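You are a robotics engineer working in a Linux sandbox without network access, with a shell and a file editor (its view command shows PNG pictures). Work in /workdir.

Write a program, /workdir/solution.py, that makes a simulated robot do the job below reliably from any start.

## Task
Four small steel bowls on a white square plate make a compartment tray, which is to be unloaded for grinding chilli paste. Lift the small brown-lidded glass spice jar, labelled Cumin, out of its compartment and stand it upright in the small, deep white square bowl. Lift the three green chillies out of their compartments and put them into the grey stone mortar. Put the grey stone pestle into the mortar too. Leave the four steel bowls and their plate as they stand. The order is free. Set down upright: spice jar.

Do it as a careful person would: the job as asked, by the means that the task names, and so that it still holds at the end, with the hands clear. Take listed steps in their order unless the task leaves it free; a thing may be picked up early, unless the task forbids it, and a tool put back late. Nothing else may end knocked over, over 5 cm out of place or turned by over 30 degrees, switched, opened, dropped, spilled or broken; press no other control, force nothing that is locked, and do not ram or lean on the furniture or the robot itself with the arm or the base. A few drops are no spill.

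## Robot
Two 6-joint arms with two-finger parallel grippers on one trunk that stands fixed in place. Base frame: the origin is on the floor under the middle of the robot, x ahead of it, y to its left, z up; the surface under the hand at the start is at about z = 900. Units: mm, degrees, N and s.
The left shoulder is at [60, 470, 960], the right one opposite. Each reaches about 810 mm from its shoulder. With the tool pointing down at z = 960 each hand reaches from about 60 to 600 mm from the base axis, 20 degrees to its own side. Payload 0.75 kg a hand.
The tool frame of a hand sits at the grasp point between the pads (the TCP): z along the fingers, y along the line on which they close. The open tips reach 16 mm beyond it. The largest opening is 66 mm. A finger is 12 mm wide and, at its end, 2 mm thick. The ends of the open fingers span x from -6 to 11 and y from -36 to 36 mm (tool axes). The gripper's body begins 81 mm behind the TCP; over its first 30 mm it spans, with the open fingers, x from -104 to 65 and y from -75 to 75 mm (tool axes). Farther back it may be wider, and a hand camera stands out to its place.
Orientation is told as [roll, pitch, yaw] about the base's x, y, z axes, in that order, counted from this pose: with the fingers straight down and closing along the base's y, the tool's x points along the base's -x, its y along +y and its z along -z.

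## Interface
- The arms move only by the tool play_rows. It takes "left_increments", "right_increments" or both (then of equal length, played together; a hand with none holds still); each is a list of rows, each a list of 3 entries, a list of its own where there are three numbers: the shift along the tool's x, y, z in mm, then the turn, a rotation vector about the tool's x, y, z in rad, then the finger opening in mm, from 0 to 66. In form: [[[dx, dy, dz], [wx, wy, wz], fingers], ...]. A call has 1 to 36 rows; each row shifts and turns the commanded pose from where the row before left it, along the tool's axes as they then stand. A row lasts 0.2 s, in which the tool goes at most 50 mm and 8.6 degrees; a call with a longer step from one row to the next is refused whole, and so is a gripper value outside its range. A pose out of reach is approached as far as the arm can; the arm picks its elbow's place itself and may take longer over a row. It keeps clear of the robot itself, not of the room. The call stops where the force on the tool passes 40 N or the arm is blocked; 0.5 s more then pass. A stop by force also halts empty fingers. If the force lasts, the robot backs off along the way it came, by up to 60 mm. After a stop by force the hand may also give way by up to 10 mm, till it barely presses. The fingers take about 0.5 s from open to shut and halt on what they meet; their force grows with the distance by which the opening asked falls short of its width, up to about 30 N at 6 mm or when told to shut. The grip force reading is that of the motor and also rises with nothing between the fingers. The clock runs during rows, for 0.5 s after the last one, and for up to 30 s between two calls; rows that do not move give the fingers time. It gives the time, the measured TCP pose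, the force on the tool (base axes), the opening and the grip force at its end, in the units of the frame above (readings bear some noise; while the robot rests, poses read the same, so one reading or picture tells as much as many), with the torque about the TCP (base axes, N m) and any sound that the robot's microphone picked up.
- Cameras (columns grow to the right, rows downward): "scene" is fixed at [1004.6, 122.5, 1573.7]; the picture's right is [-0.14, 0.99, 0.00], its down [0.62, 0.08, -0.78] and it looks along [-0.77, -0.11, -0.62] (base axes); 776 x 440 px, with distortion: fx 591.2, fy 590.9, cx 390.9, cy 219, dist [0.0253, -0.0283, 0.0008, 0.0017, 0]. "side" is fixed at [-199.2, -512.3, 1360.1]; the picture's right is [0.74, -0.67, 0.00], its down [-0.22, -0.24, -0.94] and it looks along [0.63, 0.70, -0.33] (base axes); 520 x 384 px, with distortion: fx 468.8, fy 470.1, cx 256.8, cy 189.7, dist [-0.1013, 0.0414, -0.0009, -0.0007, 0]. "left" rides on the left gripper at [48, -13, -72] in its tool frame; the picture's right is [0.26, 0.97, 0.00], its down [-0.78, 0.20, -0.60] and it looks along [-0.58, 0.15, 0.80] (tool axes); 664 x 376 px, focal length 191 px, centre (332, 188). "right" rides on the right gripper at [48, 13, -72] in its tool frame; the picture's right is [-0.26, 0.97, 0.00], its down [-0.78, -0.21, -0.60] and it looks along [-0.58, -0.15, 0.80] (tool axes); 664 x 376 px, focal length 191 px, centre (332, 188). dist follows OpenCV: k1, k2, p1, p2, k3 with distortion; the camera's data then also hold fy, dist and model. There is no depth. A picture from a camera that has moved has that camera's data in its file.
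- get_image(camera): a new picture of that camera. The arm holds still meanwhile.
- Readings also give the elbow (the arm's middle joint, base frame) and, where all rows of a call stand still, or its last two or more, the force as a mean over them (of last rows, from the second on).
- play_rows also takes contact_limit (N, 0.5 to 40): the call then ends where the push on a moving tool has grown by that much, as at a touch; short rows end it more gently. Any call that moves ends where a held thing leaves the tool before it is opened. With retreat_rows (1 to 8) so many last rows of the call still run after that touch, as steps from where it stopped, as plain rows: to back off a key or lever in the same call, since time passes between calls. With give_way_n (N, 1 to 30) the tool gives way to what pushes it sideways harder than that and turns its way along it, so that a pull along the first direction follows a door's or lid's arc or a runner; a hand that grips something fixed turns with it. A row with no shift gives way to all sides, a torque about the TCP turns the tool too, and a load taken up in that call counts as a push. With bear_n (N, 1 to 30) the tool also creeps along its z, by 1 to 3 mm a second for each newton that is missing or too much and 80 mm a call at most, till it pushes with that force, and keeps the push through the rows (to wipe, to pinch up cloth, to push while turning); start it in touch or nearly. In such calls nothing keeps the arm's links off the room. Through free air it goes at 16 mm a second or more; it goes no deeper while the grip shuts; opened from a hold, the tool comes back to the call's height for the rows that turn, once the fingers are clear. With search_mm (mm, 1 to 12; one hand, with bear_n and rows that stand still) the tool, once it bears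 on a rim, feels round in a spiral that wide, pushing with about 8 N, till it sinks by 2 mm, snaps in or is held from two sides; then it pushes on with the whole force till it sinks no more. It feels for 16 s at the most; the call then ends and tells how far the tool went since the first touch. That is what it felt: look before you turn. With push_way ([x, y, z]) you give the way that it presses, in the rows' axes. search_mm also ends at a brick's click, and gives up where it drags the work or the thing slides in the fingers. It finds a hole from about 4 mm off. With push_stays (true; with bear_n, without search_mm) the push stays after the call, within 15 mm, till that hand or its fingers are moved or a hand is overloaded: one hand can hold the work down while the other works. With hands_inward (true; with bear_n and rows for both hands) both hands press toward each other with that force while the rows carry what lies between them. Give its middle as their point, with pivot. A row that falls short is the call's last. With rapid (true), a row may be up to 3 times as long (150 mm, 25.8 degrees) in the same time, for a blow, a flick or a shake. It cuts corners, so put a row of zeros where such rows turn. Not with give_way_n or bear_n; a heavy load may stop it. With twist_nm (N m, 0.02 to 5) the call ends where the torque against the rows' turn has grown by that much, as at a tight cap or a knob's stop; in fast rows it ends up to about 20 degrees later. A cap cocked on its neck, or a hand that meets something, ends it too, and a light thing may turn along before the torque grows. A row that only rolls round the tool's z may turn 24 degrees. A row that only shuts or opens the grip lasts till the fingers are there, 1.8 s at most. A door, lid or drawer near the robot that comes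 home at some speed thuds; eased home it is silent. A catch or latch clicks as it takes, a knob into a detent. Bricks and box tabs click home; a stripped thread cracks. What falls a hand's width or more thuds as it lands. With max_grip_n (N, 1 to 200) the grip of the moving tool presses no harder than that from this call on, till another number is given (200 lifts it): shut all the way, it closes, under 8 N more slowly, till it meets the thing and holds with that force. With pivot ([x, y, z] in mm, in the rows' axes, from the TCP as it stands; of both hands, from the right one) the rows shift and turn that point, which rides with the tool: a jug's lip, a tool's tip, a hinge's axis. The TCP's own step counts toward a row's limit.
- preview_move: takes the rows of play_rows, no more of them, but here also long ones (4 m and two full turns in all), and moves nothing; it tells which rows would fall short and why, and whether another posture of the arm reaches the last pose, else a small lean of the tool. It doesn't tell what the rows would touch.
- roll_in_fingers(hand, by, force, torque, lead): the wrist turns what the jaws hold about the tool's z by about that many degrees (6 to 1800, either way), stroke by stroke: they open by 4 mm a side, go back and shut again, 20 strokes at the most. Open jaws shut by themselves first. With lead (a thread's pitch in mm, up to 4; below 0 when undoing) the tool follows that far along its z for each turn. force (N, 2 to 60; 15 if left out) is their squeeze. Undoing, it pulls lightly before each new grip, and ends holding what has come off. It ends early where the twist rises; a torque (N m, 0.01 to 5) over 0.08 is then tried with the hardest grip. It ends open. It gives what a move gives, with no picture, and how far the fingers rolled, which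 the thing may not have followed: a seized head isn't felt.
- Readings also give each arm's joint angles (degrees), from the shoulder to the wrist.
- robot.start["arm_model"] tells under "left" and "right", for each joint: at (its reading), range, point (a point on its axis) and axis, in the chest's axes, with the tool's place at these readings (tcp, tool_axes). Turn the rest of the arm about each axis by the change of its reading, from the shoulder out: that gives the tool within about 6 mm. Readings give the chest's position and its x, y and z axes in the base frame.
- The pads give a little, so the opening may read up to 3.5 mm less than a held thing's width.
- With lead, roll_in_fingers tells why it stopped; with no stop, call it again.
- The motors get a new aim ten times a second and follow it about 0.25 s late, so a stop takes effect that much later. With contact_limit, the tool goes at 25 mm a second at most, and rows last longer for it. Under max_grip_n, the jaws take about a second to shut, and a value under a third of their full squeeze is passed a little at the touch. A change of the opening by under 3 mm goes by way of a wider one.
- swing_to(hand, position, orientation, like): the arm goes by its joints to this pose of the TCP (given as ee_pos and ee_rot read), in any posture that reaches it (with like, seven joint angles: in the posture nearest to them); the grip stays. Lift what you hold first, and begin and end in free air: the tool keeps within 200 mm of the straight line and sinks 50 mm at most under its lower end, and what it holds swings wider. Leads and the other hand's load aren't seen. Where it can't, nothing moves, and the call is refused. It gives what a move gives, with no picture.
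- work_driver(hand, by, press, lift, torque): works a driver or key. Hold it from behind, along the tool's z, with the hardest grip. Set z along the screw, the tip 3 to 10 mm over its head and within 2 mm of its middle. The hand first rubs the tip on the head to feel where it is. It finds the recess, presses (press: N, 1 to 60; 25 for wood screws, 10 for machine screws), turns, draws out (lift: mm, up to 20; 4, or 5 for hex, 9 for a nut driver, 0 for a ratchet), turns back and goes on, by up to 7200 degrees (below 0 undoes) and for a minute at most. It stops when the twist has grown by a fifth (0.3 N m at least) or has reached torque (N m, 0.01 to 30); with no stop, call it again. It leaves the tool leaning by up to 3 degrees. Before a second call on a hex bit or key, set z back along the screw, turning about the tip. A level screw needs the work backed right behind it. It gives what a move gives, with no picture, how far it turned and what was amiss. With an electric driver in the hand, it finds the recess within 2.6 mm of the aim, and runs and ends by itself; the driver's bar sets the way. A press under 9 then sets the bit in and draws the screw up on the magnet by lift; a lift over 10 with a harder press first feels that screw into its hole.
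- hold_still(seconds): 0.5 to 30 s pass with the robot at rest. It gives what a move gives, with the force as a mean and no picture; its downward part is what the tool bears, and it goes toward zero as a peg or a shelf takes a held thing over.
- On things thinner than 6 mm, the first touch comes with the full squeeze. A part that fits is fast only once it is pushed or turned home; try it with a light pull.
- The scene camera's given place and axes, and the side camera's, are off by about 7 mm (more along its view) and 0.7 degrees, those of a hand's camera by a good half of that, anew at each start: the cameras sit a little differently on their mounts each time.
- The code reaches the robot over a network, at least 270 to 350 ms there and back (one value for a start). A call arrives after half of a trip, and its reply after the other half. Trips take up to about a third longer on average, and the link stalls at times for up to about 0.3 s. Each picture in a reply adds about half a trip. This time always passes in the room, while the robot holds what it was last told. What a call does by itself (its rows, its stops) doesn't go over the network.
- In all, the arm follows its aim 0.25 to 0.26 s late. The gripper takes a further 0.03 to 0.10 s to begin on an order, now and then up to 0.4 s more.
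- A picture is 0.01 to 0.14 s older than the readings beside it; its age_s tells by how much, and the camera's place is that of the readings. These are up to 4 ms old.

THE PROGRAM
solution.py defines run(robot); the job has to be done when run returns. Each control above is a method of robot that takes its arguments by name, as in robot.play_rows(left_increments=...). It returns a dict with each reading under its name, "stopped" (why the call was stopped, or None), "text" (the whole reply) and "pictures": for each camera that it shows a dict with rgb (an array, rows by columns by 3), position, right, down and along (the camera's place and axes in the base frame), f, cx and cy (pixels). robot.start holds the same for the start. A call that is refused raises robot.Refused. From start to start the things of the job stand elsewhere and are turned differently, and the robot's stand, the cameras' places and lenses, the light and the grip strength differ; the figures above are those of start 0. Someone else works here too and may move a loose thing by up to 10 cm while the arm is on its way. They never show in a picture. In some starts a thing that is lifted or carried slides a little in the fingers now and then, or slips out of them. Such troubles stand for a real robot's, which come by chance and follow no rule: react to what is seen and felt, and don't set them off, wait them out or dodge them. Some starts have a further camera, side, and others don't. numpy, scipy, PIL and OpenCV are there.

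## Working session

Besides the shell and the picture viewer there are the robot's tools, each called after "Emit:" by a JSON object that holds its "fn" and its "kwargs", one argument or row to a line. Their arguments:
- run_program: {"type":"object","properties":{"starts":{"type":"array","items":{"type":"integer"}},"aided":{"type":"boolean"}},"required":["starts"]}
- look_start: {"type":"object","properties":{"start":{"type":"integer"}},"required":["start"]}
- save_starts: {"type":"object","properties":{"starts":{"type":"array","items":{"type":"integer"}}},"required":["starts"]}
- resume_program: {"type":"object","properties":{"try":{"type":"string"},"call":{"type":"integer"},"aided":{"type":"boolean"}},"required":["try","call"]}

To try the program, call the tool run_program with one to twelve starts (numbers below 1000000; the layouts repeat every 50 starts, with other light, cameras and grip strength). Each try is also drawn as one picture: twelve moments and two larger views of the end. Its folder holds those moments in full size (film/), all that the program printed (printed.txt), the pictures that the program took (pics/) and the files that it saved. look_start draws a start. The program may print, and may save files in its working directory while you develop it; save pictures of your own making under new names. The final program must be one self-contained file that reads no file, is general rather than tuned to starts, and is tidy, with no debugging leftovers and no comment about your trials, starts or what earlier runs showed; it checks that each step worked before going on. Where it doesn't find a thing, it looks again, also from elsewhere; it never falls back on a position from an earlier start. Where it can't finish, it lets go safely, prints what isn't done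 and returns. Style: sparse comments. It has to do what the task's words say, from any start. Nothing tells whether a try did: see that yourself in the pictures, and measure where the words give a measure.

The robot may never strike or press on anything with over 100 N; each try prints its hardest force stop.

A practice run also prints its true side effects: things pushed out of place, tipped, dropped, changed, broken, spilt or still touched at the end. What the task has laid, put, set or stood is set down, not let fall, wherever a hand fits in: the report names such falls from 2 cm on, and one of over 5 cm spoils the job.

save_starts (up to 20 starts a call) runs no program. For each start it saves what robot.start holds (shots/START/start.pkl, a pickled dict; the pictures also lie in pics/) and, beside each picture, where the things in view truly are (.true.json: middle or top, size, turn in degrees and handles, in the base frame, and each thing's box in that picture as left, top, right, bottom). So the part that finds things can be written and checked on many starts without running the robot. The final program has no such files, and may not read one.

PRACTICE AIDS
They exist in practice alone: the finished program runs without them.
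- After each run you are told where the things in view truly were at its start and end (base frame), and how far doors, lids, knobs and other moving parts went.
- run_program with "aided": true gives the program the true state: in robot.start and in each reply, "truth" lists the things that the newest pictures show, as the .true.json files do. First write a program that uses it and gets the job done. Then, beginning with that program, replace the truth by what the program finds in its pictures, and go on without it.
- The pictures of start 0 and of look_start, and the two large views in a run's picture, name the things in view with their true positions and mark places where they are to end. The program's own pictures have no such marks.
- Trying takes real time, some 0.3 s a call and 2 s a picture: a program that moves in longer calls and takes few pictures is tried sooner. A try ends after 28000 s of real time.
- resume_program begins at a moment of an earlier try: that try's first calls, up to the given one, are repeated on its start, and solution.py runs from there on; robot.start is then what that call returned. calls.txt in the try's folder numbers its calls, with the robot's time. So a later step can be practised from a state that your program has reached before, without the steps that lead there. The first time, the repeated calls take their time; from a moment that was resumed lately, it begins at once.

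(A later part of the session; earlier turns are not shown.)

Emit:
{"fn": "run_program", "kwargs": {
  "starts": [0,1,2,3,4,5,6,7,8,9,10,11],
  "aided": true
}}

```text
start 0: the program ran to its end; ended at 98 s after 44 calls; force stops 0; side effects: none; picture: runs/007_start0/film.png
truly, at the start (base frame, mm): spice jar middle [403.0, -73.0, 957.0], turned -90.0 degrees; square bowl middle [326.0, 71.0, 929.0], turned 1.0 degrees; chilli middle [403.0, -167.0, 949.0], turned -90.0 degrees; mortar middle [521.0, 117.0, 945.0], turned -89.0 degrees; chilli middle [497.0, -73.0, 949.0], turned -90.0 degrees; chilli middle [497.0, -167.0, 949.0], turned -90.0 degrees; pestle middle [371.0, 267.0, 919.0], turned 107.0 degrees; lid middle [403.0, -73.0, 1001.0], turned -90.0 degrees; small steel bowl middle [403.0, -167.0, 921.0], turned -90.0 degrees; small steel bowl middle [403.0, -73.0, 921.0], turned -90.0 degrees; square plate middle [450.0, -120.0, 908.0], turned -90.0 degrees; small steel bowl middle [497.0, -167.0, 921.0], turned -90.0 degrees; small steel bowl middle [497.0, -73.0, 921.0], turned -90.0 degrees; chilli paste bowl middle [585.0, 297.0, 918.0], turned -90.0 degrees
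truly, at the end (base frame, mm): spice jar middle [403.0, -73.0, 957.0], turned -90.0 degrees; square bowl middle [326.0, 71.0, 929.0], turned 1.0 degrees; chilli middle [403.0, -167.0, 949.0], turned -90.0 degrees; mortar middle [521.0, 117.0, 945.0], turned -89.0 degrees; chilli middle [497.0, -73.0, 949.0], turned -90.0 degrees; chilli middle [497.0, -167.0, 949.0], turned -90.0 degrees; pestle middle [371.0, 267.0, 919.0], turned 107.0 degrees; socket switch middle [532.0, -680.0, 1109.0], turned to 8.0 degrees (shut -8.0, open 8.0); mixer plug middle [610.0, -673.0, 1110.0], turned 180.0 degrees; peeled garlic clove middle [560.0, -429.0, 908.0]; garlic bowl middle [570.0, -430.0, 912.0], turned -90.0 degrees; peeled garlic clove middle [580.0, -431.0, 908.0]; chilli paste bowl middle [585.0, 297.0, 918.0], turned -90.0 degrees; measuring jug middle [650.0, 635.0, 972.0], turned -110.0 degrees; square plate middle [646.0, 356.0, 908.0], turned -85.0 degrees; small steel bowl middle [403.0, -167.0, 921.0], turned -90.0 degrees
truly, parts that move: top right counter unit drawer slides from 0 (shut) to 475 (open) mm: 0 at the start, 0 to 0 on the way, 0 at the end; socket switch turns from -8 (shut) to 8 (open) degrees: 8 at the start, 8 to 8 on the way, 8 at the end

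start 1: the program ran to its end; ended at 96 s after 44 calls; force stops 0; side effects: none; picture: runs/007_start1/film.png
truly, at the start (base frame, mm): spice jar middle [403.0, -123.0, 957.0], turned -90.0 degrees; square bowl middle [310.0, 94.0, 929.0], turned 87.0 degrees; chilli middle [403.0, -217.0, 949.0], turned -90.0 degrees; mortar middle [504.0, 59.0, 945.0], turned 160.0 degrees; chilli middle [497.0, -123.0, 949.0], turned -90.0 degrees; chilli middle [497.0, -217.0, 949.0], turned -90.0 degrees; pestle middle [382.0, 271.0, 919.0], turned 61.0 degrees; lid middle [403.0, -123.0, 1001.0], turned -90.0 degrees; small steel bowl middle [403.0, -217.0, 921.0], turned -90.0 degrees; small steel bowl middle [403.0, -123.0, 921.0], turned -90.0 degrees; square plate middle [450.0, -170.0, 908.0], turned -90.0 degrees; small steel bowl middle [497.0, -217.0, 921.0], turned -90.0 degrees; small steel bowl middle [497.0, -123.0, 921.0], turned -90.0 degrees; measuring jug middle [650.0, 585.0, 972.0], turned -110.0 degrees; chilli paste bowl middle [585.0, 247.0, 918.0], turned -90.0 degrees
truly, at the end (base frame, mm): spice jar middle [403.0, -123.0, 957.0], turned -90.0 degrees; square bowl middle [310.0, 94.0, 929.0], turned 87.0 degrees; chilli middle [403.0, -217.0, 949.0], turned -90.0 degrees; mortar middle [504.0, 59.0, 945.0], turned 160.0 degrees; chilli middle [497.0, -123.0, 949.0], turned -90.0 degrees; chilli middle [497.0, -217.0, 949.0], turned -90.0 degrees; pestle middle [382.0, 271.0, 919.0], turned 61.0 degrees; socket switch middle [532.0, -730.0, 1109.0], turned to 8.0 degrees (shut -8.0, open 8.0); peeled garlic clove middle [560.0, -478.0, 908.0]; garlic bowl middle [570.0, -480.0, 912.0], turned -90.0 degrees; peeled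 garlic clove middle [580.0, -481.0, 908.0]; mixer plug middle [610.0, -723.0, 1110.0], turned -180.0 degrees; small steel bowl middle [403.0, -217.0, 921.0], turned -90.0 degrees; measuring jug middle [650.0, 585.0, 972.0], turned -110.0 degrees; small steel bowl middle [497.0, -217.0, 921.0], turned -90.0 degrees; lid middle [403.0, -123.0, 1001.0], turned -90.0 degrees
truly, parts that move: socket switch turns from -8 (shut) to 8 (open) degrees: 8 at the start, 8 to 8 on the way, 8 at the end

start 2: the program ran to its end; ended at 92 s after 44 calls; force stops 0; side effects: none; picture: runs/007_start2/film.png
truly, at the start (base frame, mm): spice jar middle [403.0, -123.0, 957.0], turned -90.0 degrees; square bowl middle [313.0, 63.0, 929.0], turned -89.0 degrees; chilli middle [403.0, -217.0, 949.0], turned -90.0 degrees; mortar middle [492.0, 60.0, 945.0], turned 177.0 degrees; chilli middle [497.0, -123.0, 949.0], turned -90.0 degrees; chilli middle [497.0, -217.0, 949.0], turned -90.0 degrees; pestle middle [405.0, 297.0, 919.0], turned -113.0 degrees; lid middle [403.0, -123.0, 1001.0], turned -90.0 degrees; small steel bowl middle [403.0, -217.0, 921.0], turned -90.0 degrees; small steel bowl middle [403.0, -123.0, 921.0], turned -90.0 degrees; square plate middle [450.0, -170.0, 908.0], turned -90.0 degrees; small steel bowl middle [497.0, -217.0, 921.0], turned -90.0 degrees; small steel bowl middle [497.0, -123.0, 921.0], turned -90.0 degrees; measuring jug middle [650.0, 585.0, 972.0], turned -110.0 degrees; chilli paste bowl middle [585.0, 247.0, 918.0], turned -90.0 degrees
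truly, at the end (base frame, mm): spice jar middle [403.0, -123.0, 957.0], turned -90.0 degrees; square bowl middle [313.0, 63.0, 929.0], turned -89.0 degrees; chilli middle [403.0, -217.0, 949.0], turned -90.0 degrees; mortar middle [492.0, 60.0, 945.0], turned 177.0 degrees; chilli middle [497.0, -123.0, 949.0], turned -90.0 degrees; chilli middle [497.0, -217.0, 949.0], turned -90.0 degrees; pestle middle [405.0, 297.0, 919.0], turned -113.0 degrees; socket switch middle [532.0, -730.0, 1109.0], turned to 8.0 degrees (shut -8.0, open 8.0); peeled garlic clove middle [560.0, -478.0, 908.0]; garlic bowl middle [570.0, -480.0, 912.0], turned -90.0 degrees; peeled garlic clove middle [580.0, -481.0, 908.0]; mixer plug middle [610.0, -723.0, 1110.0], turned -180.0 degrees; small steel bowl middle [403.0, -217.0, 921.0], turned -90.0 degrees; measuring jug middle [650.0, 585.0, 972.0], turned -110.0 degrees; small steel bowl middle [497.0, -217.0, 921.0], turned -90.0 degrees; lid middle [403.0, -123.0, 1001.0], turned -90.0 degrees
truly, parts that move: socket switch turns from -8 (shut) to 8 (open) degrees: 8 at the start, 8 to 8 on the way, 8 at the end

start 3: the program ran to its end; ended at 96 s after 44 calls; force stops 0; side effects: none; picture: runs/007_start3/film.png
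truly, at the start (base frame, mm): spice jar middle [403.0, -123.0, 957.0], turned -90.0 degrees; square bowl middle [336.0, 57.0, 929.0], turned 121.0 degrees; chilli middle [403.0, -217.0, 949.0], turned -90.0 degrees; mortar middle [519.0, 38.0, 945.0], turned -9.0 degrees; chilli middle [497.0, -123.0, 949.0], turned -90.0 degrees; chilli middle [497.0, -217.0, 949.0], turned -90.0 degrees; pestle middle [397.0, 273.0, 919.0], turned -6.0 degrees; lid middle [403.0, -123.0, 1001.0], turned -90.0 degrees; small steel bowl middle [403.0, -123.0, 921.0], turned -90.0 degrees; small steel bowl middle [403.0, -217.0, 921.0], turned -90.0 degrees; square plate middle [450.0, -170.0, 908.0], turned -90.0 degrees; small steel bowl middle [497.0, -123.0, 921.0], turned -90.0 degrees; small steel bowl middle [497.0, -217.0, 921.0], turned -90.0 degrees; chilli paste bowl middle [585.0, 247.0, 918.0], turned -90.0 degrees
truly, at the end (base frame, mm): spice jar middle [403.0, -123.0, 957.0], turned -90.0 degrees; square bowl middle [336.0, 57.0, 929.0], turned 121.0 degrees; chilli middle [403.0, -217.0, 949.0], turned -90.0 degrees; mortar middle [519.0, 38.0, 945.0], turned -9.0 degrees; chilli middle [497.0, -123.0, 949.0], turned -90.0 degrees; chilli middle [497.0, -217.0, 949.0], turned -90.0 degrees; pestle middle [397.0, 273.0, 919.0], turned -6.0 degrees; socket switch middle [532.0, -730.0, 1109.0], turned to 8.0 degrees (shut -8.0, open 8.0); peeled garlic clove middle [560.0, -478.0, 908.0]; garlic bowl middle [570.0, -480.0, 912.0], turned -90.0 degrees; peeled garlic clove middle [580.0, -481.0, 908.0]; mixer plug middle [610.0, -723.0, 1110.0], turned -180.0 degrees; small steel bowl middle [403.0, -217.0, 921.0], turned -90.0 degrees; measuring jug middle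 [650.0, 585.0, 972.0], turned -110.0 degrees; small steel bowl middle [497.0, -217.0, 921.0], turned -90.0 degrees; lid middle [403.0, -123.0, 1001.0], turned -90.0 degrees
truly, parts that move: socket switch turns from -8 (shut) to 8 (open) degrees: 8 at the start, 8 to 8 on the way, 8 at the end

start 4: the program ran to its end; ended at 95 s after 44 calls; force stops 0; side effects: none; picture: runs/007_start4/film.png
truly, at the start (base frame, mm): spice jar middle [403.0, -123.0, 957.0], turned -90.0 degrees; square bowl middle [312.0, 70.0, 929.0], turned 176.0 degrees; chilli middle [403.0, -217.0, 949.0], turned -90.0 degrees; mortar middle [518.0, 30.0, 945.0], turned 179.0 degrees; chilli middle [497.0, -123.0, 949.0], turned -90.0 degrees; chilli middle [497.0, -217.0, 949.0], turned -90.0 degrees; pestle middle [371.0, 224.0, 919.0], turned 143.0 degrees; lid middle [403.0, -123.0, 1001.0], turned -90.0 degrees; small steel bowl middle [403.0, -123.0, 921.0], turned -90.0 degrees; small steel bowl middle [403.0, -217.0, 921.0], turned -90.0 degrees; square plate middle [450.0, -170.0, 908.0], turned -90.0 degrees; small steel bowl middle [497.0, -123.0, 921.0], turned -90.0 degrees; small steel bowl middle [497.0, -217.0, 921.0], turned -90.0 degrees; measuring jug middle [650.0, 585.0, 972.0], turned -110.0 degrees; chilli paste bowl middle [585.0, 247.0, 918.0], turned -90.0 degrees
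truly, at the end (base frame, mm): spice jar middle [403.0, -123.0, 957.0], turned -90.0 degrees; square bowl middle [312.0, 70.0, 929.0], turned 176.0 degrees; chilli middle [403.0, -217.0, 949.0], turned -90.0 degrees; mortar middle [518.0, 30.0, 945.0], turned 179.0 degrees; chilli middle [497.0, -123.0, 949.0], turned -90.0 degrees; chilli middle [497.0, -217.0, 949.0], turned -90.0 degrees; pestle middle [371.0, 224.0, 919.0], turned 143.0 degrees; socket switch middle [532.0, -730.0, 1109.0], turned to 8.0 degrees (shut -8.0, open 8.0); peeled garlic clove middle [560.0, -478.0, 908.0]; garlic bowl middle [570.0, -480.0, 912.0], turned -90.0 degrees; peeled garlic clove middle [580.0, -481.0, 908.0]; mixer plug middle [610.0, -723.0, 1110.0], turned -180.0 degrees; small steel bowl middle [403.0, -217.0, 921.0], turned -90.0 degrees; measuring jug middle [650.0, 585.0, 972.0], turned -110.0 degrees; small steel bowl middle [497.0, -217.0, 921.0], turned -90.0 degrees; lid middle [403.0, -123.0, 1001.0], turned -90.0 degrees
truly, parts that move: socket switch turns from -8 (shut) to 8 (open) degrees: 8 at the start, 8 to 8 on the way, 8 at the end

start 5: the program ran to its end; ended at 90 s after 44 calls; force stops 0; side effects: none; picture: runs/007_start5/film.png
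truly, at the start (base frame, mm): spice jar middle [403.0, -123.0, 957.0], turned -90.0 degrees; square bowl middle [307.0, 97.0, 929.0], turned 89.0 degrees; chilli middle [403.0, -217.0, 949.0], turned -90.0 degrees; mortar middle [512.0, 40.0, 945.0], turned 87.0 degrees; chilli middle [497.0, -123.0, 949.0], turned -90.0 degrees; chilli middle [497.0, -217.0, 949.0], turned -90.0 degrees; pestle middle [419.0, 296.0, 919.0], turned -50.0 degrees; lid middle [403.0, -123.0, 1001.0], turned -90.0 degrees; small steel bowl middle [403.0, -123.0, 921.0], turned -90.0 degrees; small steel bowl middle [403.0, -217.0, 921.0], turned -90.0 degrees; square plate middle [450.0, -170.0, 908.0], turned -90.0 degrees; small steel bowl middle [497.0, -123.0, 921.0], turned -90.0 degrees; small steel bowl middle [497.0, -217.0, 921.0], turned -90.0 degrees; measuring jug middle [650.0, 585.0, 972.0], turned -110.0 degrees; chilli paste bowl middle [585.0, 247.0, 918.0], turned -90.0 degrees
truly, at the end (base frame, mm): spice jar middle [403.0, -123.0, 957.0], turned -90.0 degrees; square bowl middle [307.0, 97.0, 929.0], turned 89.0 degrees; chilli middle [403.0, -217.0, 949.0], turned -90.0 degrees; mortar middle [512.0, 40.0, 945.0], turned 87.0 degrees; chilli middle [497.0, -123.0, 949.0], turned -90.0 degrees; chilli middle [497.0, -217.0, 949.0], turned -90.0 degrees; pestle middle [419.0, 296.0, 919.0], turned -50.0 degrees; socket switch middle [532.0, -730.0, 1109.0], turned to 8.0 degrees (shut -8.0, open 8.0); peeled garlic clove middle [560.0, -478.0, 908.0]; garlic bowl middle [570.0, -480.0, 912.0], turned -90.0 degrees; peeled garlic clove middle [580.0, -481.0, 908.0]; mixer plug middle [610.0, -723.0, 1110.0], turned -180.0 degrees; small steel bowl middle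 [403.0, -217.0, 921.0], turned -90.0 degrees; measuring jug middle [650.0, 585.0, 972.0], turned -110.0 degrees; small steel bowl middle [497.0, -217.0, 921.0], turned -90.0 degrees; lid middle [403.0, -123.0, 1001.0], turned -90.0 degrees
truly, parts that move: socket switch turns from -8 (shut) to 8 (open) degrees: 8 at the start, 8 to 8 on the way, 8 at the end

start 6: the program ran to its end; ended at 94 s after 44 calls; force stops 0; side effects: none; picture: runs/007_start6/film.png
truly, at the start (base frame, mm): spice jar middle [403.0, -123.0, 957.0], turned -90.0 degrees; square bowl middle [324.0, 28.0, 929.0], turned 179.0 degrees; chilli middle [403.0, -217.0, 949.0], turned -90.0 degrees; mortar middle [496.0, 78.0, 945.0], turned 34.0 degrees; chilli middle [497.0, -123.0, 949.0], turned -90.0 degrees; chilli middle [497.0, -217.0, 949.0], turned -90.0 degrees; pestle middle [388.0, 295.0, 919.0], turned -176.0 degrees; lid middle [403.0, -123.0, 1001.0], turned -90.0 degrees; small steel bowl middle [403.0, -123.0, 921.0], turned -90.0 degrees; small steel bowl middle [403.0, -217.0, 921.0], turned -90.0 degrees; square plate middle [450.0, -170.0, 908.0], turned -90.0 degrees; small steel bowl middle [497.0, -123.0, 921.0], turned -90.0 degrees; small steel bowl middle [497.0, -217.0, 921.0], turned -90.0 degrees; measuring jug middle [650.0, 585.0, 972.0], turned -110.0 degrees; chilli paste bowl middle [585.0, 247.0, 918.0], turned -90.0 degrees
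truly, at the end (base frame, mm): spice jar middle [403.0, -123.0, 957.0], turned -90.0 degrees; square bowl middle [324.0, 28.0, 929.0], turned 179.0 degrees; chilli middle [403.0, -217.0, 949.0], turned -90.0 degrees; mortar middle [496.0, 78.0, 945.0], turned 34.0 degrees; chilli middle [497.0, -123.0, 949.0], turned -90.0 degrees; chilli middle [497.0, -217.0, 949.0], turned -90.0 degrees; pestle middle [388.0, 295.0, 919.0], turned -176.0 degrees; socket switch middle [532.0, -730.0, 1109.0], turned to 8.0 degrees (shut -8.0, open 8.0); peeled garlic clove middle [560.0, -478.0, 908.0]; garlic bowl middle [570.0, -480.0, 912.0], turned -90.0 degrees; peeled garlic clove middle [580.0, -481.0, 908.0]; mixer plug middle [610.0, -723.0, 1110.0], turned -180.0 degrees; small steel bowl middle [403.0, -217.0, 921.0], turned -90.0 degrees; measuring jug middle [650.0, 585.0, 972.0], turned -110.0 degrees; small steel bowl middle [497.0, -217.0, 921.0], turned -90.0 degrees; lid middle [403.0, -123.0, 1001.0], turned -90.0 degrees
truly, parts that move: socket switch turns from -8 (shut) to 8 (open) degrees: 8 at the start, 8 to 8 on the way, 8 at the end

start 7: the program ran to its end; ended at 95 s after 44 calls; force stops 0; side effects: none; picture: runs/007_start7/film.png
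truly, at the start (base frame, mm): spice jar middle [403.0, -123.0, 957.0], turned -90.0 degrees; square bowl middle [345.0, 50.0, 929.0], turned -90.0 degrees; chilli middle [403.0, -217.0, 949.0], turned -90.0 degrees; mortar middle [486.0, 87.0, 945.0], turned -88.0 degrees; chilli middle [497.0, -123.0, 949.0], turned -90.0 degrees; chilli middle [497.0, -217.0, 949.0], turned -90.0 degrees; pestle middle [327.0, 201.0, 919.0], turned -140.0 degrees; lid middle [403.0, -123.0, 1001.0], turned -90.0 degrees; small steel bowl middle [403.0, -123.0, 921.0], turned -90.0 degrees; small steel bowl middle [403.0, -217.0, 921.0], turned -90.0 degrees; square plate middle [450.0, -170.0, 908.0], turned -90.0 degrees; small steel bowl middle [497.0, -123.0, 921.0], turned -90.0 degrees; small steel bowl middle [497.0, -217.0, 921.0], turned -90.0 degrees; measuring jug middle [650.0, 585.0, 972.0], turned -110.0 degrees; chilli paste bowl middle [585.0, 247.0, 918.0], turned -90.0 degrees
truly, at the end (base frame, mm): spice jar middle [403.0, -123.0, 957.0], turned -90.0 degrees; square bowl middle [345.0, 50.0, 929.0], turned -90.0 degrees; chilli middle [403.0, -217.0, 949.0], turned -90.0 degrees; mortar middle [486.0, 87.0, 945.0], turned -88.0 degrees; chilli middle [497.0, -123.0, 949.0], turned -90.0 degrees; chilli middle [497.0, -217.0, 949.0], turned -90.0 degrees; pestle middle [327.0, 201.0, 919.0], turned -140.0 degrees; socket switch middle [532.0, -730.0, 1109.0], turned to 8.0 degrees (shut -8.0, open 8.0); peeled garlic clove middle [560.0, -479.0, 908.0]; garlic bowl middle [570.0, -480.0, 912.0], turned -90.0 degrees; peeled garlic clove middle [580.0, -481.0, 908.0]; mixer plug middle [610.0, -723.0, 1110.0], turned 180.0 degrees; small steel bowl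 middle [403.0, -217.0, 921.0], turned -90.0 degrees; measuring jug middle [650.0, 585.0, 972.0], turned -110.0 degrees; small steel bowl middle [497.0, -217.0, 921.0], turned -90.0 degrees; lid middle [403.0, -123.0, 1001.0], turned -90.0 degrees
truly, parts that move: socket switch turns from -8 (shut) to 8 (open) degrees: 8 at the start, 8 to 8 on the way, 8 at the end

start 8: the program ran to its end; ended at 95 s after 44 calls; force stops 0; side effects: none; picture: runs/007_start8/film.png
truly, at the start (base frame, mm): spice jar middle [453.0, -123.0, 957.0], turned -90.0 degrees; square bowl middle [376.0, 69.0, 929.0], turned -108.0 degrees; chilli middle [453.0, -217.0, 949.0], turned -90.0 degrees; mortar middle [540.0, 50.0, 945.0], turned -90.0 degrees; chilli middle [547.0, -123.0, 949.0], turned -90.0 degrees; chilli middle [547.0, -217.0, 949.0], turned -90.0 degrees; pestle middle [454.0, 229.0, 919.0], turned -142.0 degrees; lid middle [453.0, -123.0, 1001.0], turned -90.0 degrees; small steel bowl middle [453.0, -123.0, 921.0], turned -90.0 degrees; small steel bowl middle [453.0, -217.0, 921.0], turned -90.0 degrees; square plate middle [500.0, -170.0, 908.0], turned -90.0 degrees; small steel bowl middle [547.0, -123.0, 921.0], turned -90.0 degrees; small steel bowl middle [547.0, -217.0, 921.0], turned -90.0 degrees
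truly, at the end (base frame, mm): spice jar middle [453.0, -123.0, 957.0], turned -90.0 degrees; square bowl middle [376.0, 69.0, 929.0], turned -108.0 degrees; chilli middle [453.0, -217.0, 949.0], turned -90.0 degrees; mortar middle [540.0, 50.0, 945.0], turned -90.0 degrees; chilli middle [547.0, -123.0, 949.0], turned -90.0 degrees; chilli middle [547.0, -217.0, 949.0], turned -90.0 degrees; pestle middle [454.0, 229.0, 919.0], turned -142.0 degrees; peeled garlic clove middle [610.0, -479.0, 908.0]; garlic bowl middle [620.0, -480.0, 912.0], turned -90.0 degrees; small steel bowl middle [453.0, -217.0, 921.0], turned -90.0 degrees; peeled garlic clove middle [630.0, -481.0, 908.0]; mixer plug middle [660.0, -723.0, 1110.0], turned 180.0 degrees; lid middle [453.0, -123.0, 1001.0], turned -90.0 degrees; small steel bowl middle [547.0, -217.0, 921.0], turned -90.0 degrees; measuring jug middle [700.0, 585.0, 972.0], turned -110.0 degrees; square plate middle [500.0, -170.0, 908.0], turned -90.0 degrees
truly, parts that move: socket switch turns from -8 (shut) to 8 (open) degrees: 8 at the start, 8 to 8 on the way, 8 at the end

start 9: the program ran to its end; ended at 93 s after 44 calls; force stops 0; side effects: none; picture: runs/007_start9/film.png
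truly, at the start (base frame, mm): spice jar middle [453.0, -123.0, 957.0], turned -90.0 degrees; square bowl middle [373.0, 87.0, 929.0], turned 172.0 degrees; chilli middle [453.0, -217.0, 949.0], turned -90.0 degrees; mortar middle [564.0, 64.0, 945.0], turned -110.0 degrees; chilli middle [547.0, -123.0, 949.0], turned -90.0 degrees; chilli middle [547.0, -217.0, 949.0], turned -90.0 degrees; pestle middle [417.0, 245.0, 919.0], turned 91.0 degrees; lid middle [453.0, -123.0, 1001.0], turned -90.0 degrees; small steel bowl middle [453.0, -217.0, 921.0], turned -90.0 degrees; small steel bowl middle [453.0, -123.0, 921.0], turned -90.0 degrees; square plate middle [500.0, -170.0, 908.0], turned -90.0 degrees; small steel bowl middle [547.0, -217.0, 921.0], turned -90.0 degrees; small steel bowl middle [547.0, -123.0, 921.0], turned -90.0 degrees
truly, at the end (base frame, mm): spice jar middle [453.0, -123.0, 957.0], turned -90.0 degrees; square bowl middle [373.0, 87.0, 929.0], turned 172.0 degrees; chilli middle [453.0, -217.0, 949.0], turned -90.0 degrees; mortar middle [564.0, 64.0, 945.0], turned -110.0 degrees; chilli middle [547.0, -123.0, 949.0], turned -90.0 degrees; chilli middle [547.0, -217.0, 949.0], turned -90.0 degrees; pestle middle [417.0, 245.0, 919.0], turned 91.0 degrees; socket switch middle [582.0, -730.0, 1109.0], turned to 8.0 degrees (shut -8.0, open 8.0); peeled garlic clove middle [610.0, -478.0, 908.0]; garlic bowl middle [620.0, -480.0, 912.0], turned -90.0 degrees; small steel bowl middle [453.0, -217.0, 921.0], turned -90.0 degrees; peeled garlic clove middle [630.0, -481.0, 908.0]; mixer plug middle [660.0, -723.0, 1110.0], turned -180.0 degrees; lid middle [453.0, -123.0, 1001.0], turned -90.0 degrees; small steel bowl middle [547.0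, -217.0, 921.0], turned -90.0 degrees; square plate middle [500.0, -170.0, 908.0], turned -90.0 degrees
truly, parts that move: socket switch turns from -8 (shut) to 8 (open) degrees: 8 at the start, 8 to 8 on the way, 8 at the end

start 10: the program ran to its end; ended at 101 s after 44 calls; force stops 0; side effects: none; picture: runs/007_start10/film.png
truly, at the start (base frame, mm): spice jar middle [453.0, -73.0, 957.0], turned -90.0 degrees; square bowl middle [370.0, 92.0, 929.0], turned 21.0 degrees; chilli middle [453.0, -167.0, 949.0], turned -90.0 degrees; mortar middle [538.0, 105.0, 945.0], turned 90.0 degrees; chilli middle [547.0, -73.0, 949.0], turned -90.0 degrees; chilli middle [547.0, -167.0, 949.0], turned -90.0 degrees; pestle middle [441.0, 277.0, 919.0], turned -159.0 degrees; lid middle [453.0, -73.0, 1001.0], turned -90.0 degrees; small steel bowl middle [453.0, -167.0, 921.0], turned -90.0 degrees; small steel bowl middle [453.0, -73.0, 921.0], turned -90.0 degrees; square plate middle [500.0, -120.0, 908.0], turned -90.0 degrees; small steel bowl middle [547.0, -167.0, 921.0], turned -90.0 degrees; small steel bowl middle [547.0, -73.0, 921.0], turned -90.0 degrees
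truly, at the end (base frame, mm): spice jar middle [453.0, -73.0, 957.0], turned -90.0 degrees; square bowl middle [370.0, 92.0, 929.0], turned 21.0 degrees; chilli middle [453.0, -167.0, 949.0], turned -90.0 degrees; mortar middle [538.0, 105.0, 945.0], turned 90.0 degrees; chilli middle [547.0, -73.0, 949.0], turned -90.0 degrees; chilli middle [547.0, -167.0, 949.0], turned -90.0 degrees; pestle middle [441.0, 277.0, 919.0], turned -159.0 degrees; mixer plug middle [660.0, -673.0, 1110.0], turned 180.0 degrees; peeled garlic clove middle [610.0, -429.0, 908.0]; garlic bowl middle [620.0, -430.0, 912.0], turned -90.0 degrees; peeled garlic clove middle [630.0, -431.0, 908.0]; small steel bowl middle [453.0, -167.0, 921.0], turned -90.0 degrees; chilli paste bowl middle [635.0, 297.0, 918.0], turned -90.0 degrees; measuring jug middle [700.0, 635.0, 972.0], turned -110.0 degrees; top right counter unit drawer middle [553.0, -445.0, 779.0], slid to 0.0 (shut 0.0, open 475.0); small steel bowl middle [547.0, -167.0, 921.0], turned -90.0 degrees
truly, parts that move: socket switch turns from -8 (shut) to 8 (open) degrees: 8 at the start, 8 to 8 on the way, 8 at the end; top right counter unit drawer slides from 0 (shut) to 475 (open) mm: 0 at the start, 0 to 0 on the way, 0 at the end

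start 11: the program ran to its end; ended at 95 s after 44 calls; force stops 0; side effects: none; picture: runs/007_start11/film.png
truly, at the start (base frame, mm): spice jar middle [453.0, -173.0, 957.0], turned -90.0 degrees; square bowl middle [380.0, 12.0, 929.0], turned -114.0 degrees; chilli middle [453.0, -267.0, 949.0], turned -90.0 degrees; mortar middle [553.0, -1.0, 945.0], turned 81.0 degrees; chilli middle [547.0, -173.0, 949.0], turned -90.0 degrees; chilli middle [547.0, -267.0, 949.0], turned -90.0 degrees; pestle middle [472.0, 200.0, 919.0], turned 24.0 degrees; lid middle [453.0, -173.0, 1001.0], turned -90.0 degrees; small steel bowl middle [453.0, -173.0, 921.0], turned -90.0 degrees; small steel bowl middle [453.0, -267.0, 921.0], turned -90.0 degrees; square plate middle [500.0, -220.0, 908.0], turned -90.0 degrees; small steel bowl middle [547.0, -173.0, 921.0], turned -90.0 degrees; small steel bowl middle [547.0, -267.0, 921.0], turned -90.0 degrees
truly, at the end (base frame, mm): spice jar middle [453.0, -173.0, 957.0], turned -90.0 degrees; square bowl middle [380.0, 12.0, 929.0], turned -114.0 degrees; chilli middle [453.0, -267.0, 949.0], turned -90.0 degrees; mortar middle [553.0, -1.0, 945.0], turned 81.0 degrees; chilli middle [547.0, -173.0, 949.0], turned -90.0 degrees; chilli middle [547.0, -267.0, 949.0], turned -90.0 degrees; pestle middle [472.0, 200.0, 919.0], turned 24.0 degrees; small steel bowl middle [453.0, -267.0, 921.0], turned -90.0 degrees; lid middle [453.0, -173.0, 1001.0], turned -90.0 degrees; peeled garlic clove middle [610.0, -528.0, 908.0]; garlic bowl middle [620.0, -530.0, 912.0], turned -90.0 degrees; small steel bowl middle [547.0, -267.0, 921.0], turned -90.0 degrees; peeled garlic clove middle [630.0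, -531.0, 908.0]; socket switch middle [582.0, -780.0, 1109.0], turned to 8.0 degrees (shut -8.0, open 8.0); square plate middle [500.0, -220.0, 908.0], turned -90.0 degrees; small steel bowl middle [453.0, -173.0, 921.0], turned -90.0 degrees
truly, parts that move: top left counter unit drawer slides from 0 (shut) to 475 (open) mm: 0 at the start, 0 to 0 on the way, 0 at the end; socket switch turns from -8 (shut) to 8 (open) degrees: 8 at the start, 8 to 8 on the way, 8 at the end
```

```bash
cd /workdir && cat > dev/mg.py <<'EOF'
import sys,pickle,cv2,numpy as np,glob
idx=int(sys.argv[2]); ims=[]
for s in range(12):
    log,_=pickle.load(open(f'runs/007_start{s}/log.pkl','rb'))
    im=log[idx]['pic']['rgb'][:230,:,::-1].copy(); cv2.putText(im,str(s),(5,18),0,0.55,(0,255,255),1); ims.append(im)
cv2.imwrite(sys.argv[1],np.vstack([np.hstack(ims[i:i+3]) for i in range(0,len(ims),3)]))
EOF
python3 dev/mg.py dev/g1.png 19; python3 dev/mg.py dev/g2.png 9; python3 -c "
import cv2,numpy as np
cv2.imwrite('dev/g1.png',np.vstack([cv2.imread('dev/g1.png'),cv2.imread('dev/g2.png')]))"
```

```text
(no output)
```

View /workdir/dev/g1.png

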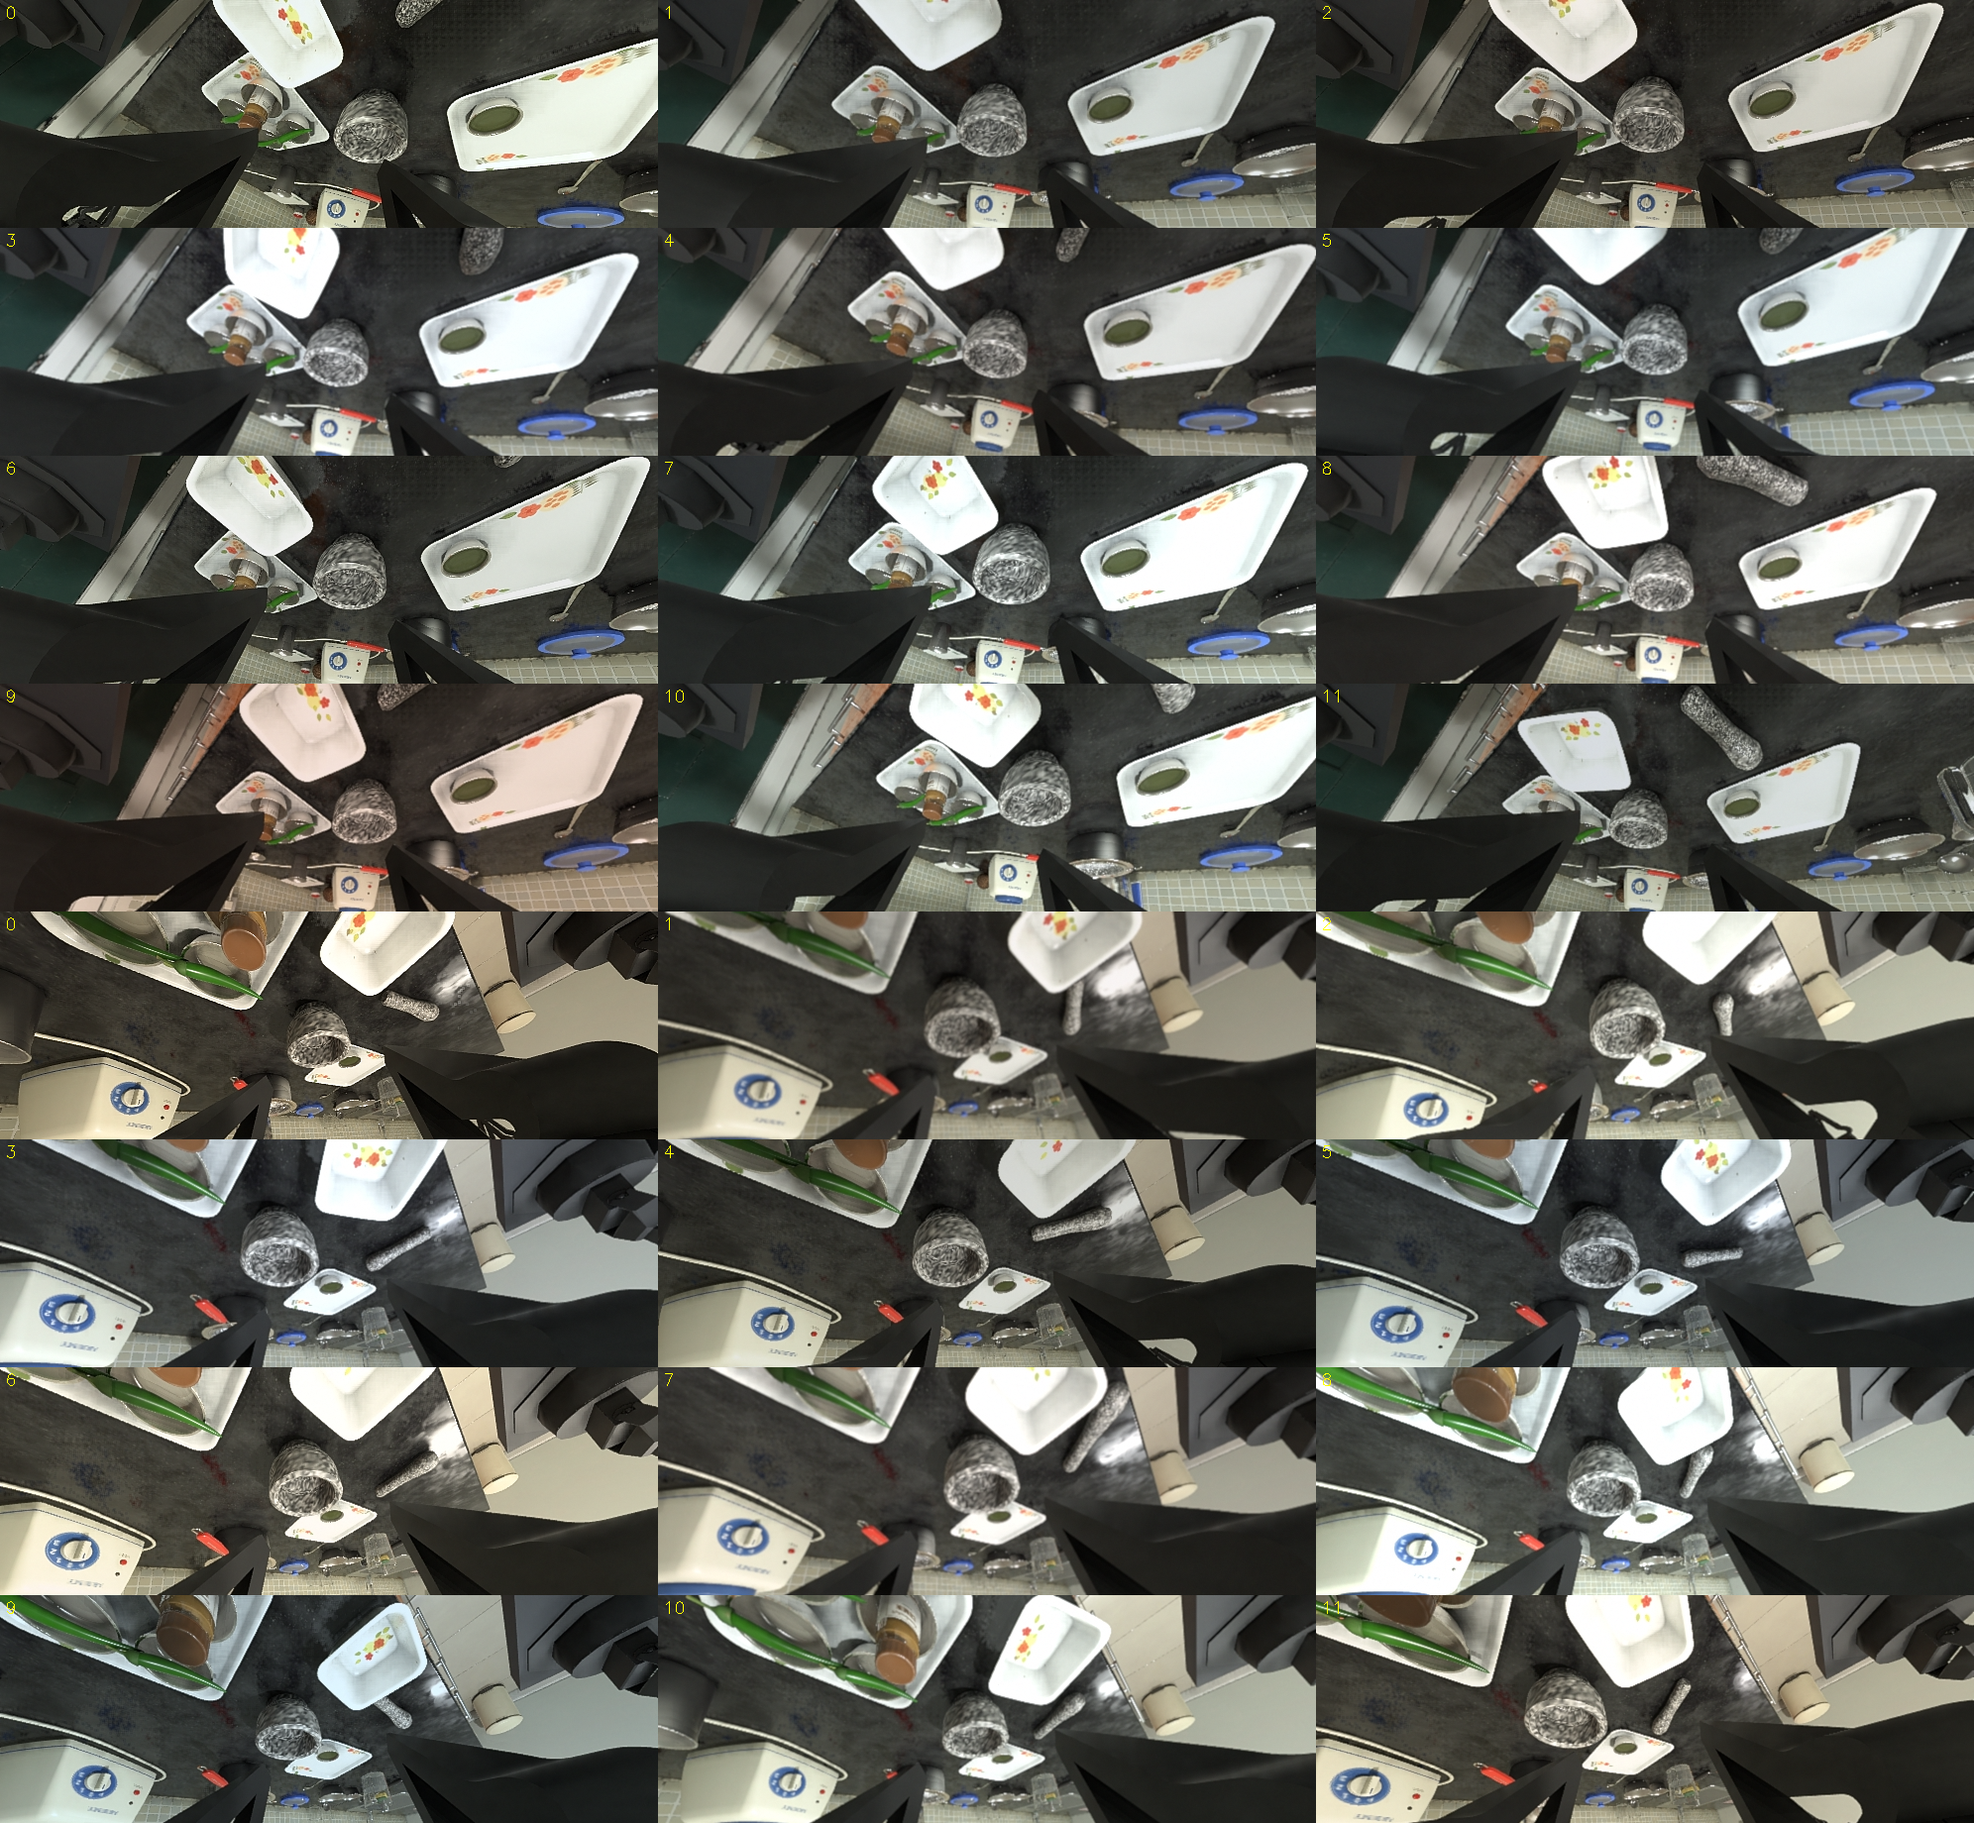

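```bash
cd /workdir && cat > dev/ft.py <<'EOF'
import sys,pickle,cv2,numpy as np,glob
def ramp(x,a,b): return np.clip((x-a)/(b-a),0,1)
def feats(rgb):
    L=np.log(cv2.GaussianBlur(rgb.astype(np.float32),(0,0),0.7)+8)
    light=L.mean(2); C=L-light[...,None]
    C=C-np.median(C[:130].reshape(-1,3),0); r,g,b=C.transpose(2,0,1)
    green=ramp(np.minimum(g-r,(g-b)*0.6),0.15,0.35)
    brown=ramp(np.minimum((r-g)*1.2,(g-b)),0.1,0.28)
    k=cv2.getStructuringElement(cv2.MORPH_ELLIPSE,(7,7))
    G=np.log(cv2.GaussianBlur(rgb.mean(2).astype(np.float32),(0,0),0.5)+40)
    T=cv2.morphologyEx(G,cv2.MORPH_CLOSE,k)-cv2.morphologyEx(G,cv2.MORPH_OPEN,k)
    T=cv2.medianBlur(np.clip(T*400,0,255).astype(np.uint8),7)/400
    return green,brown,ramp(T,0.03,0.3)
ims=[]
for s,i in[(1,9),(3,19),(1,18),(5,18),(4,7),(1,3),(9,16),(7,14)]:
    log,_=pickle.load(open(f'runs/007_start{s}/log.pkl','rb'))
    rgb=log[i]['pic']['rgb']; g,b,t=feats(rgb)
    F=np.dstack([t,np.maximum(t*(1-b),g),np.maximum(t*(1-g),b)]); F[...,0]*=1-np.maximum(g,b)
    ims.append(np.hstack([rgb[:220,:,::-1],(F[:220]*255).astype(np.uint8)]))
cv2.imwrite('dev/g1.png',np.vstack(ims))
EOF
python3 dev/ft.py
```

```text
(no output)
```

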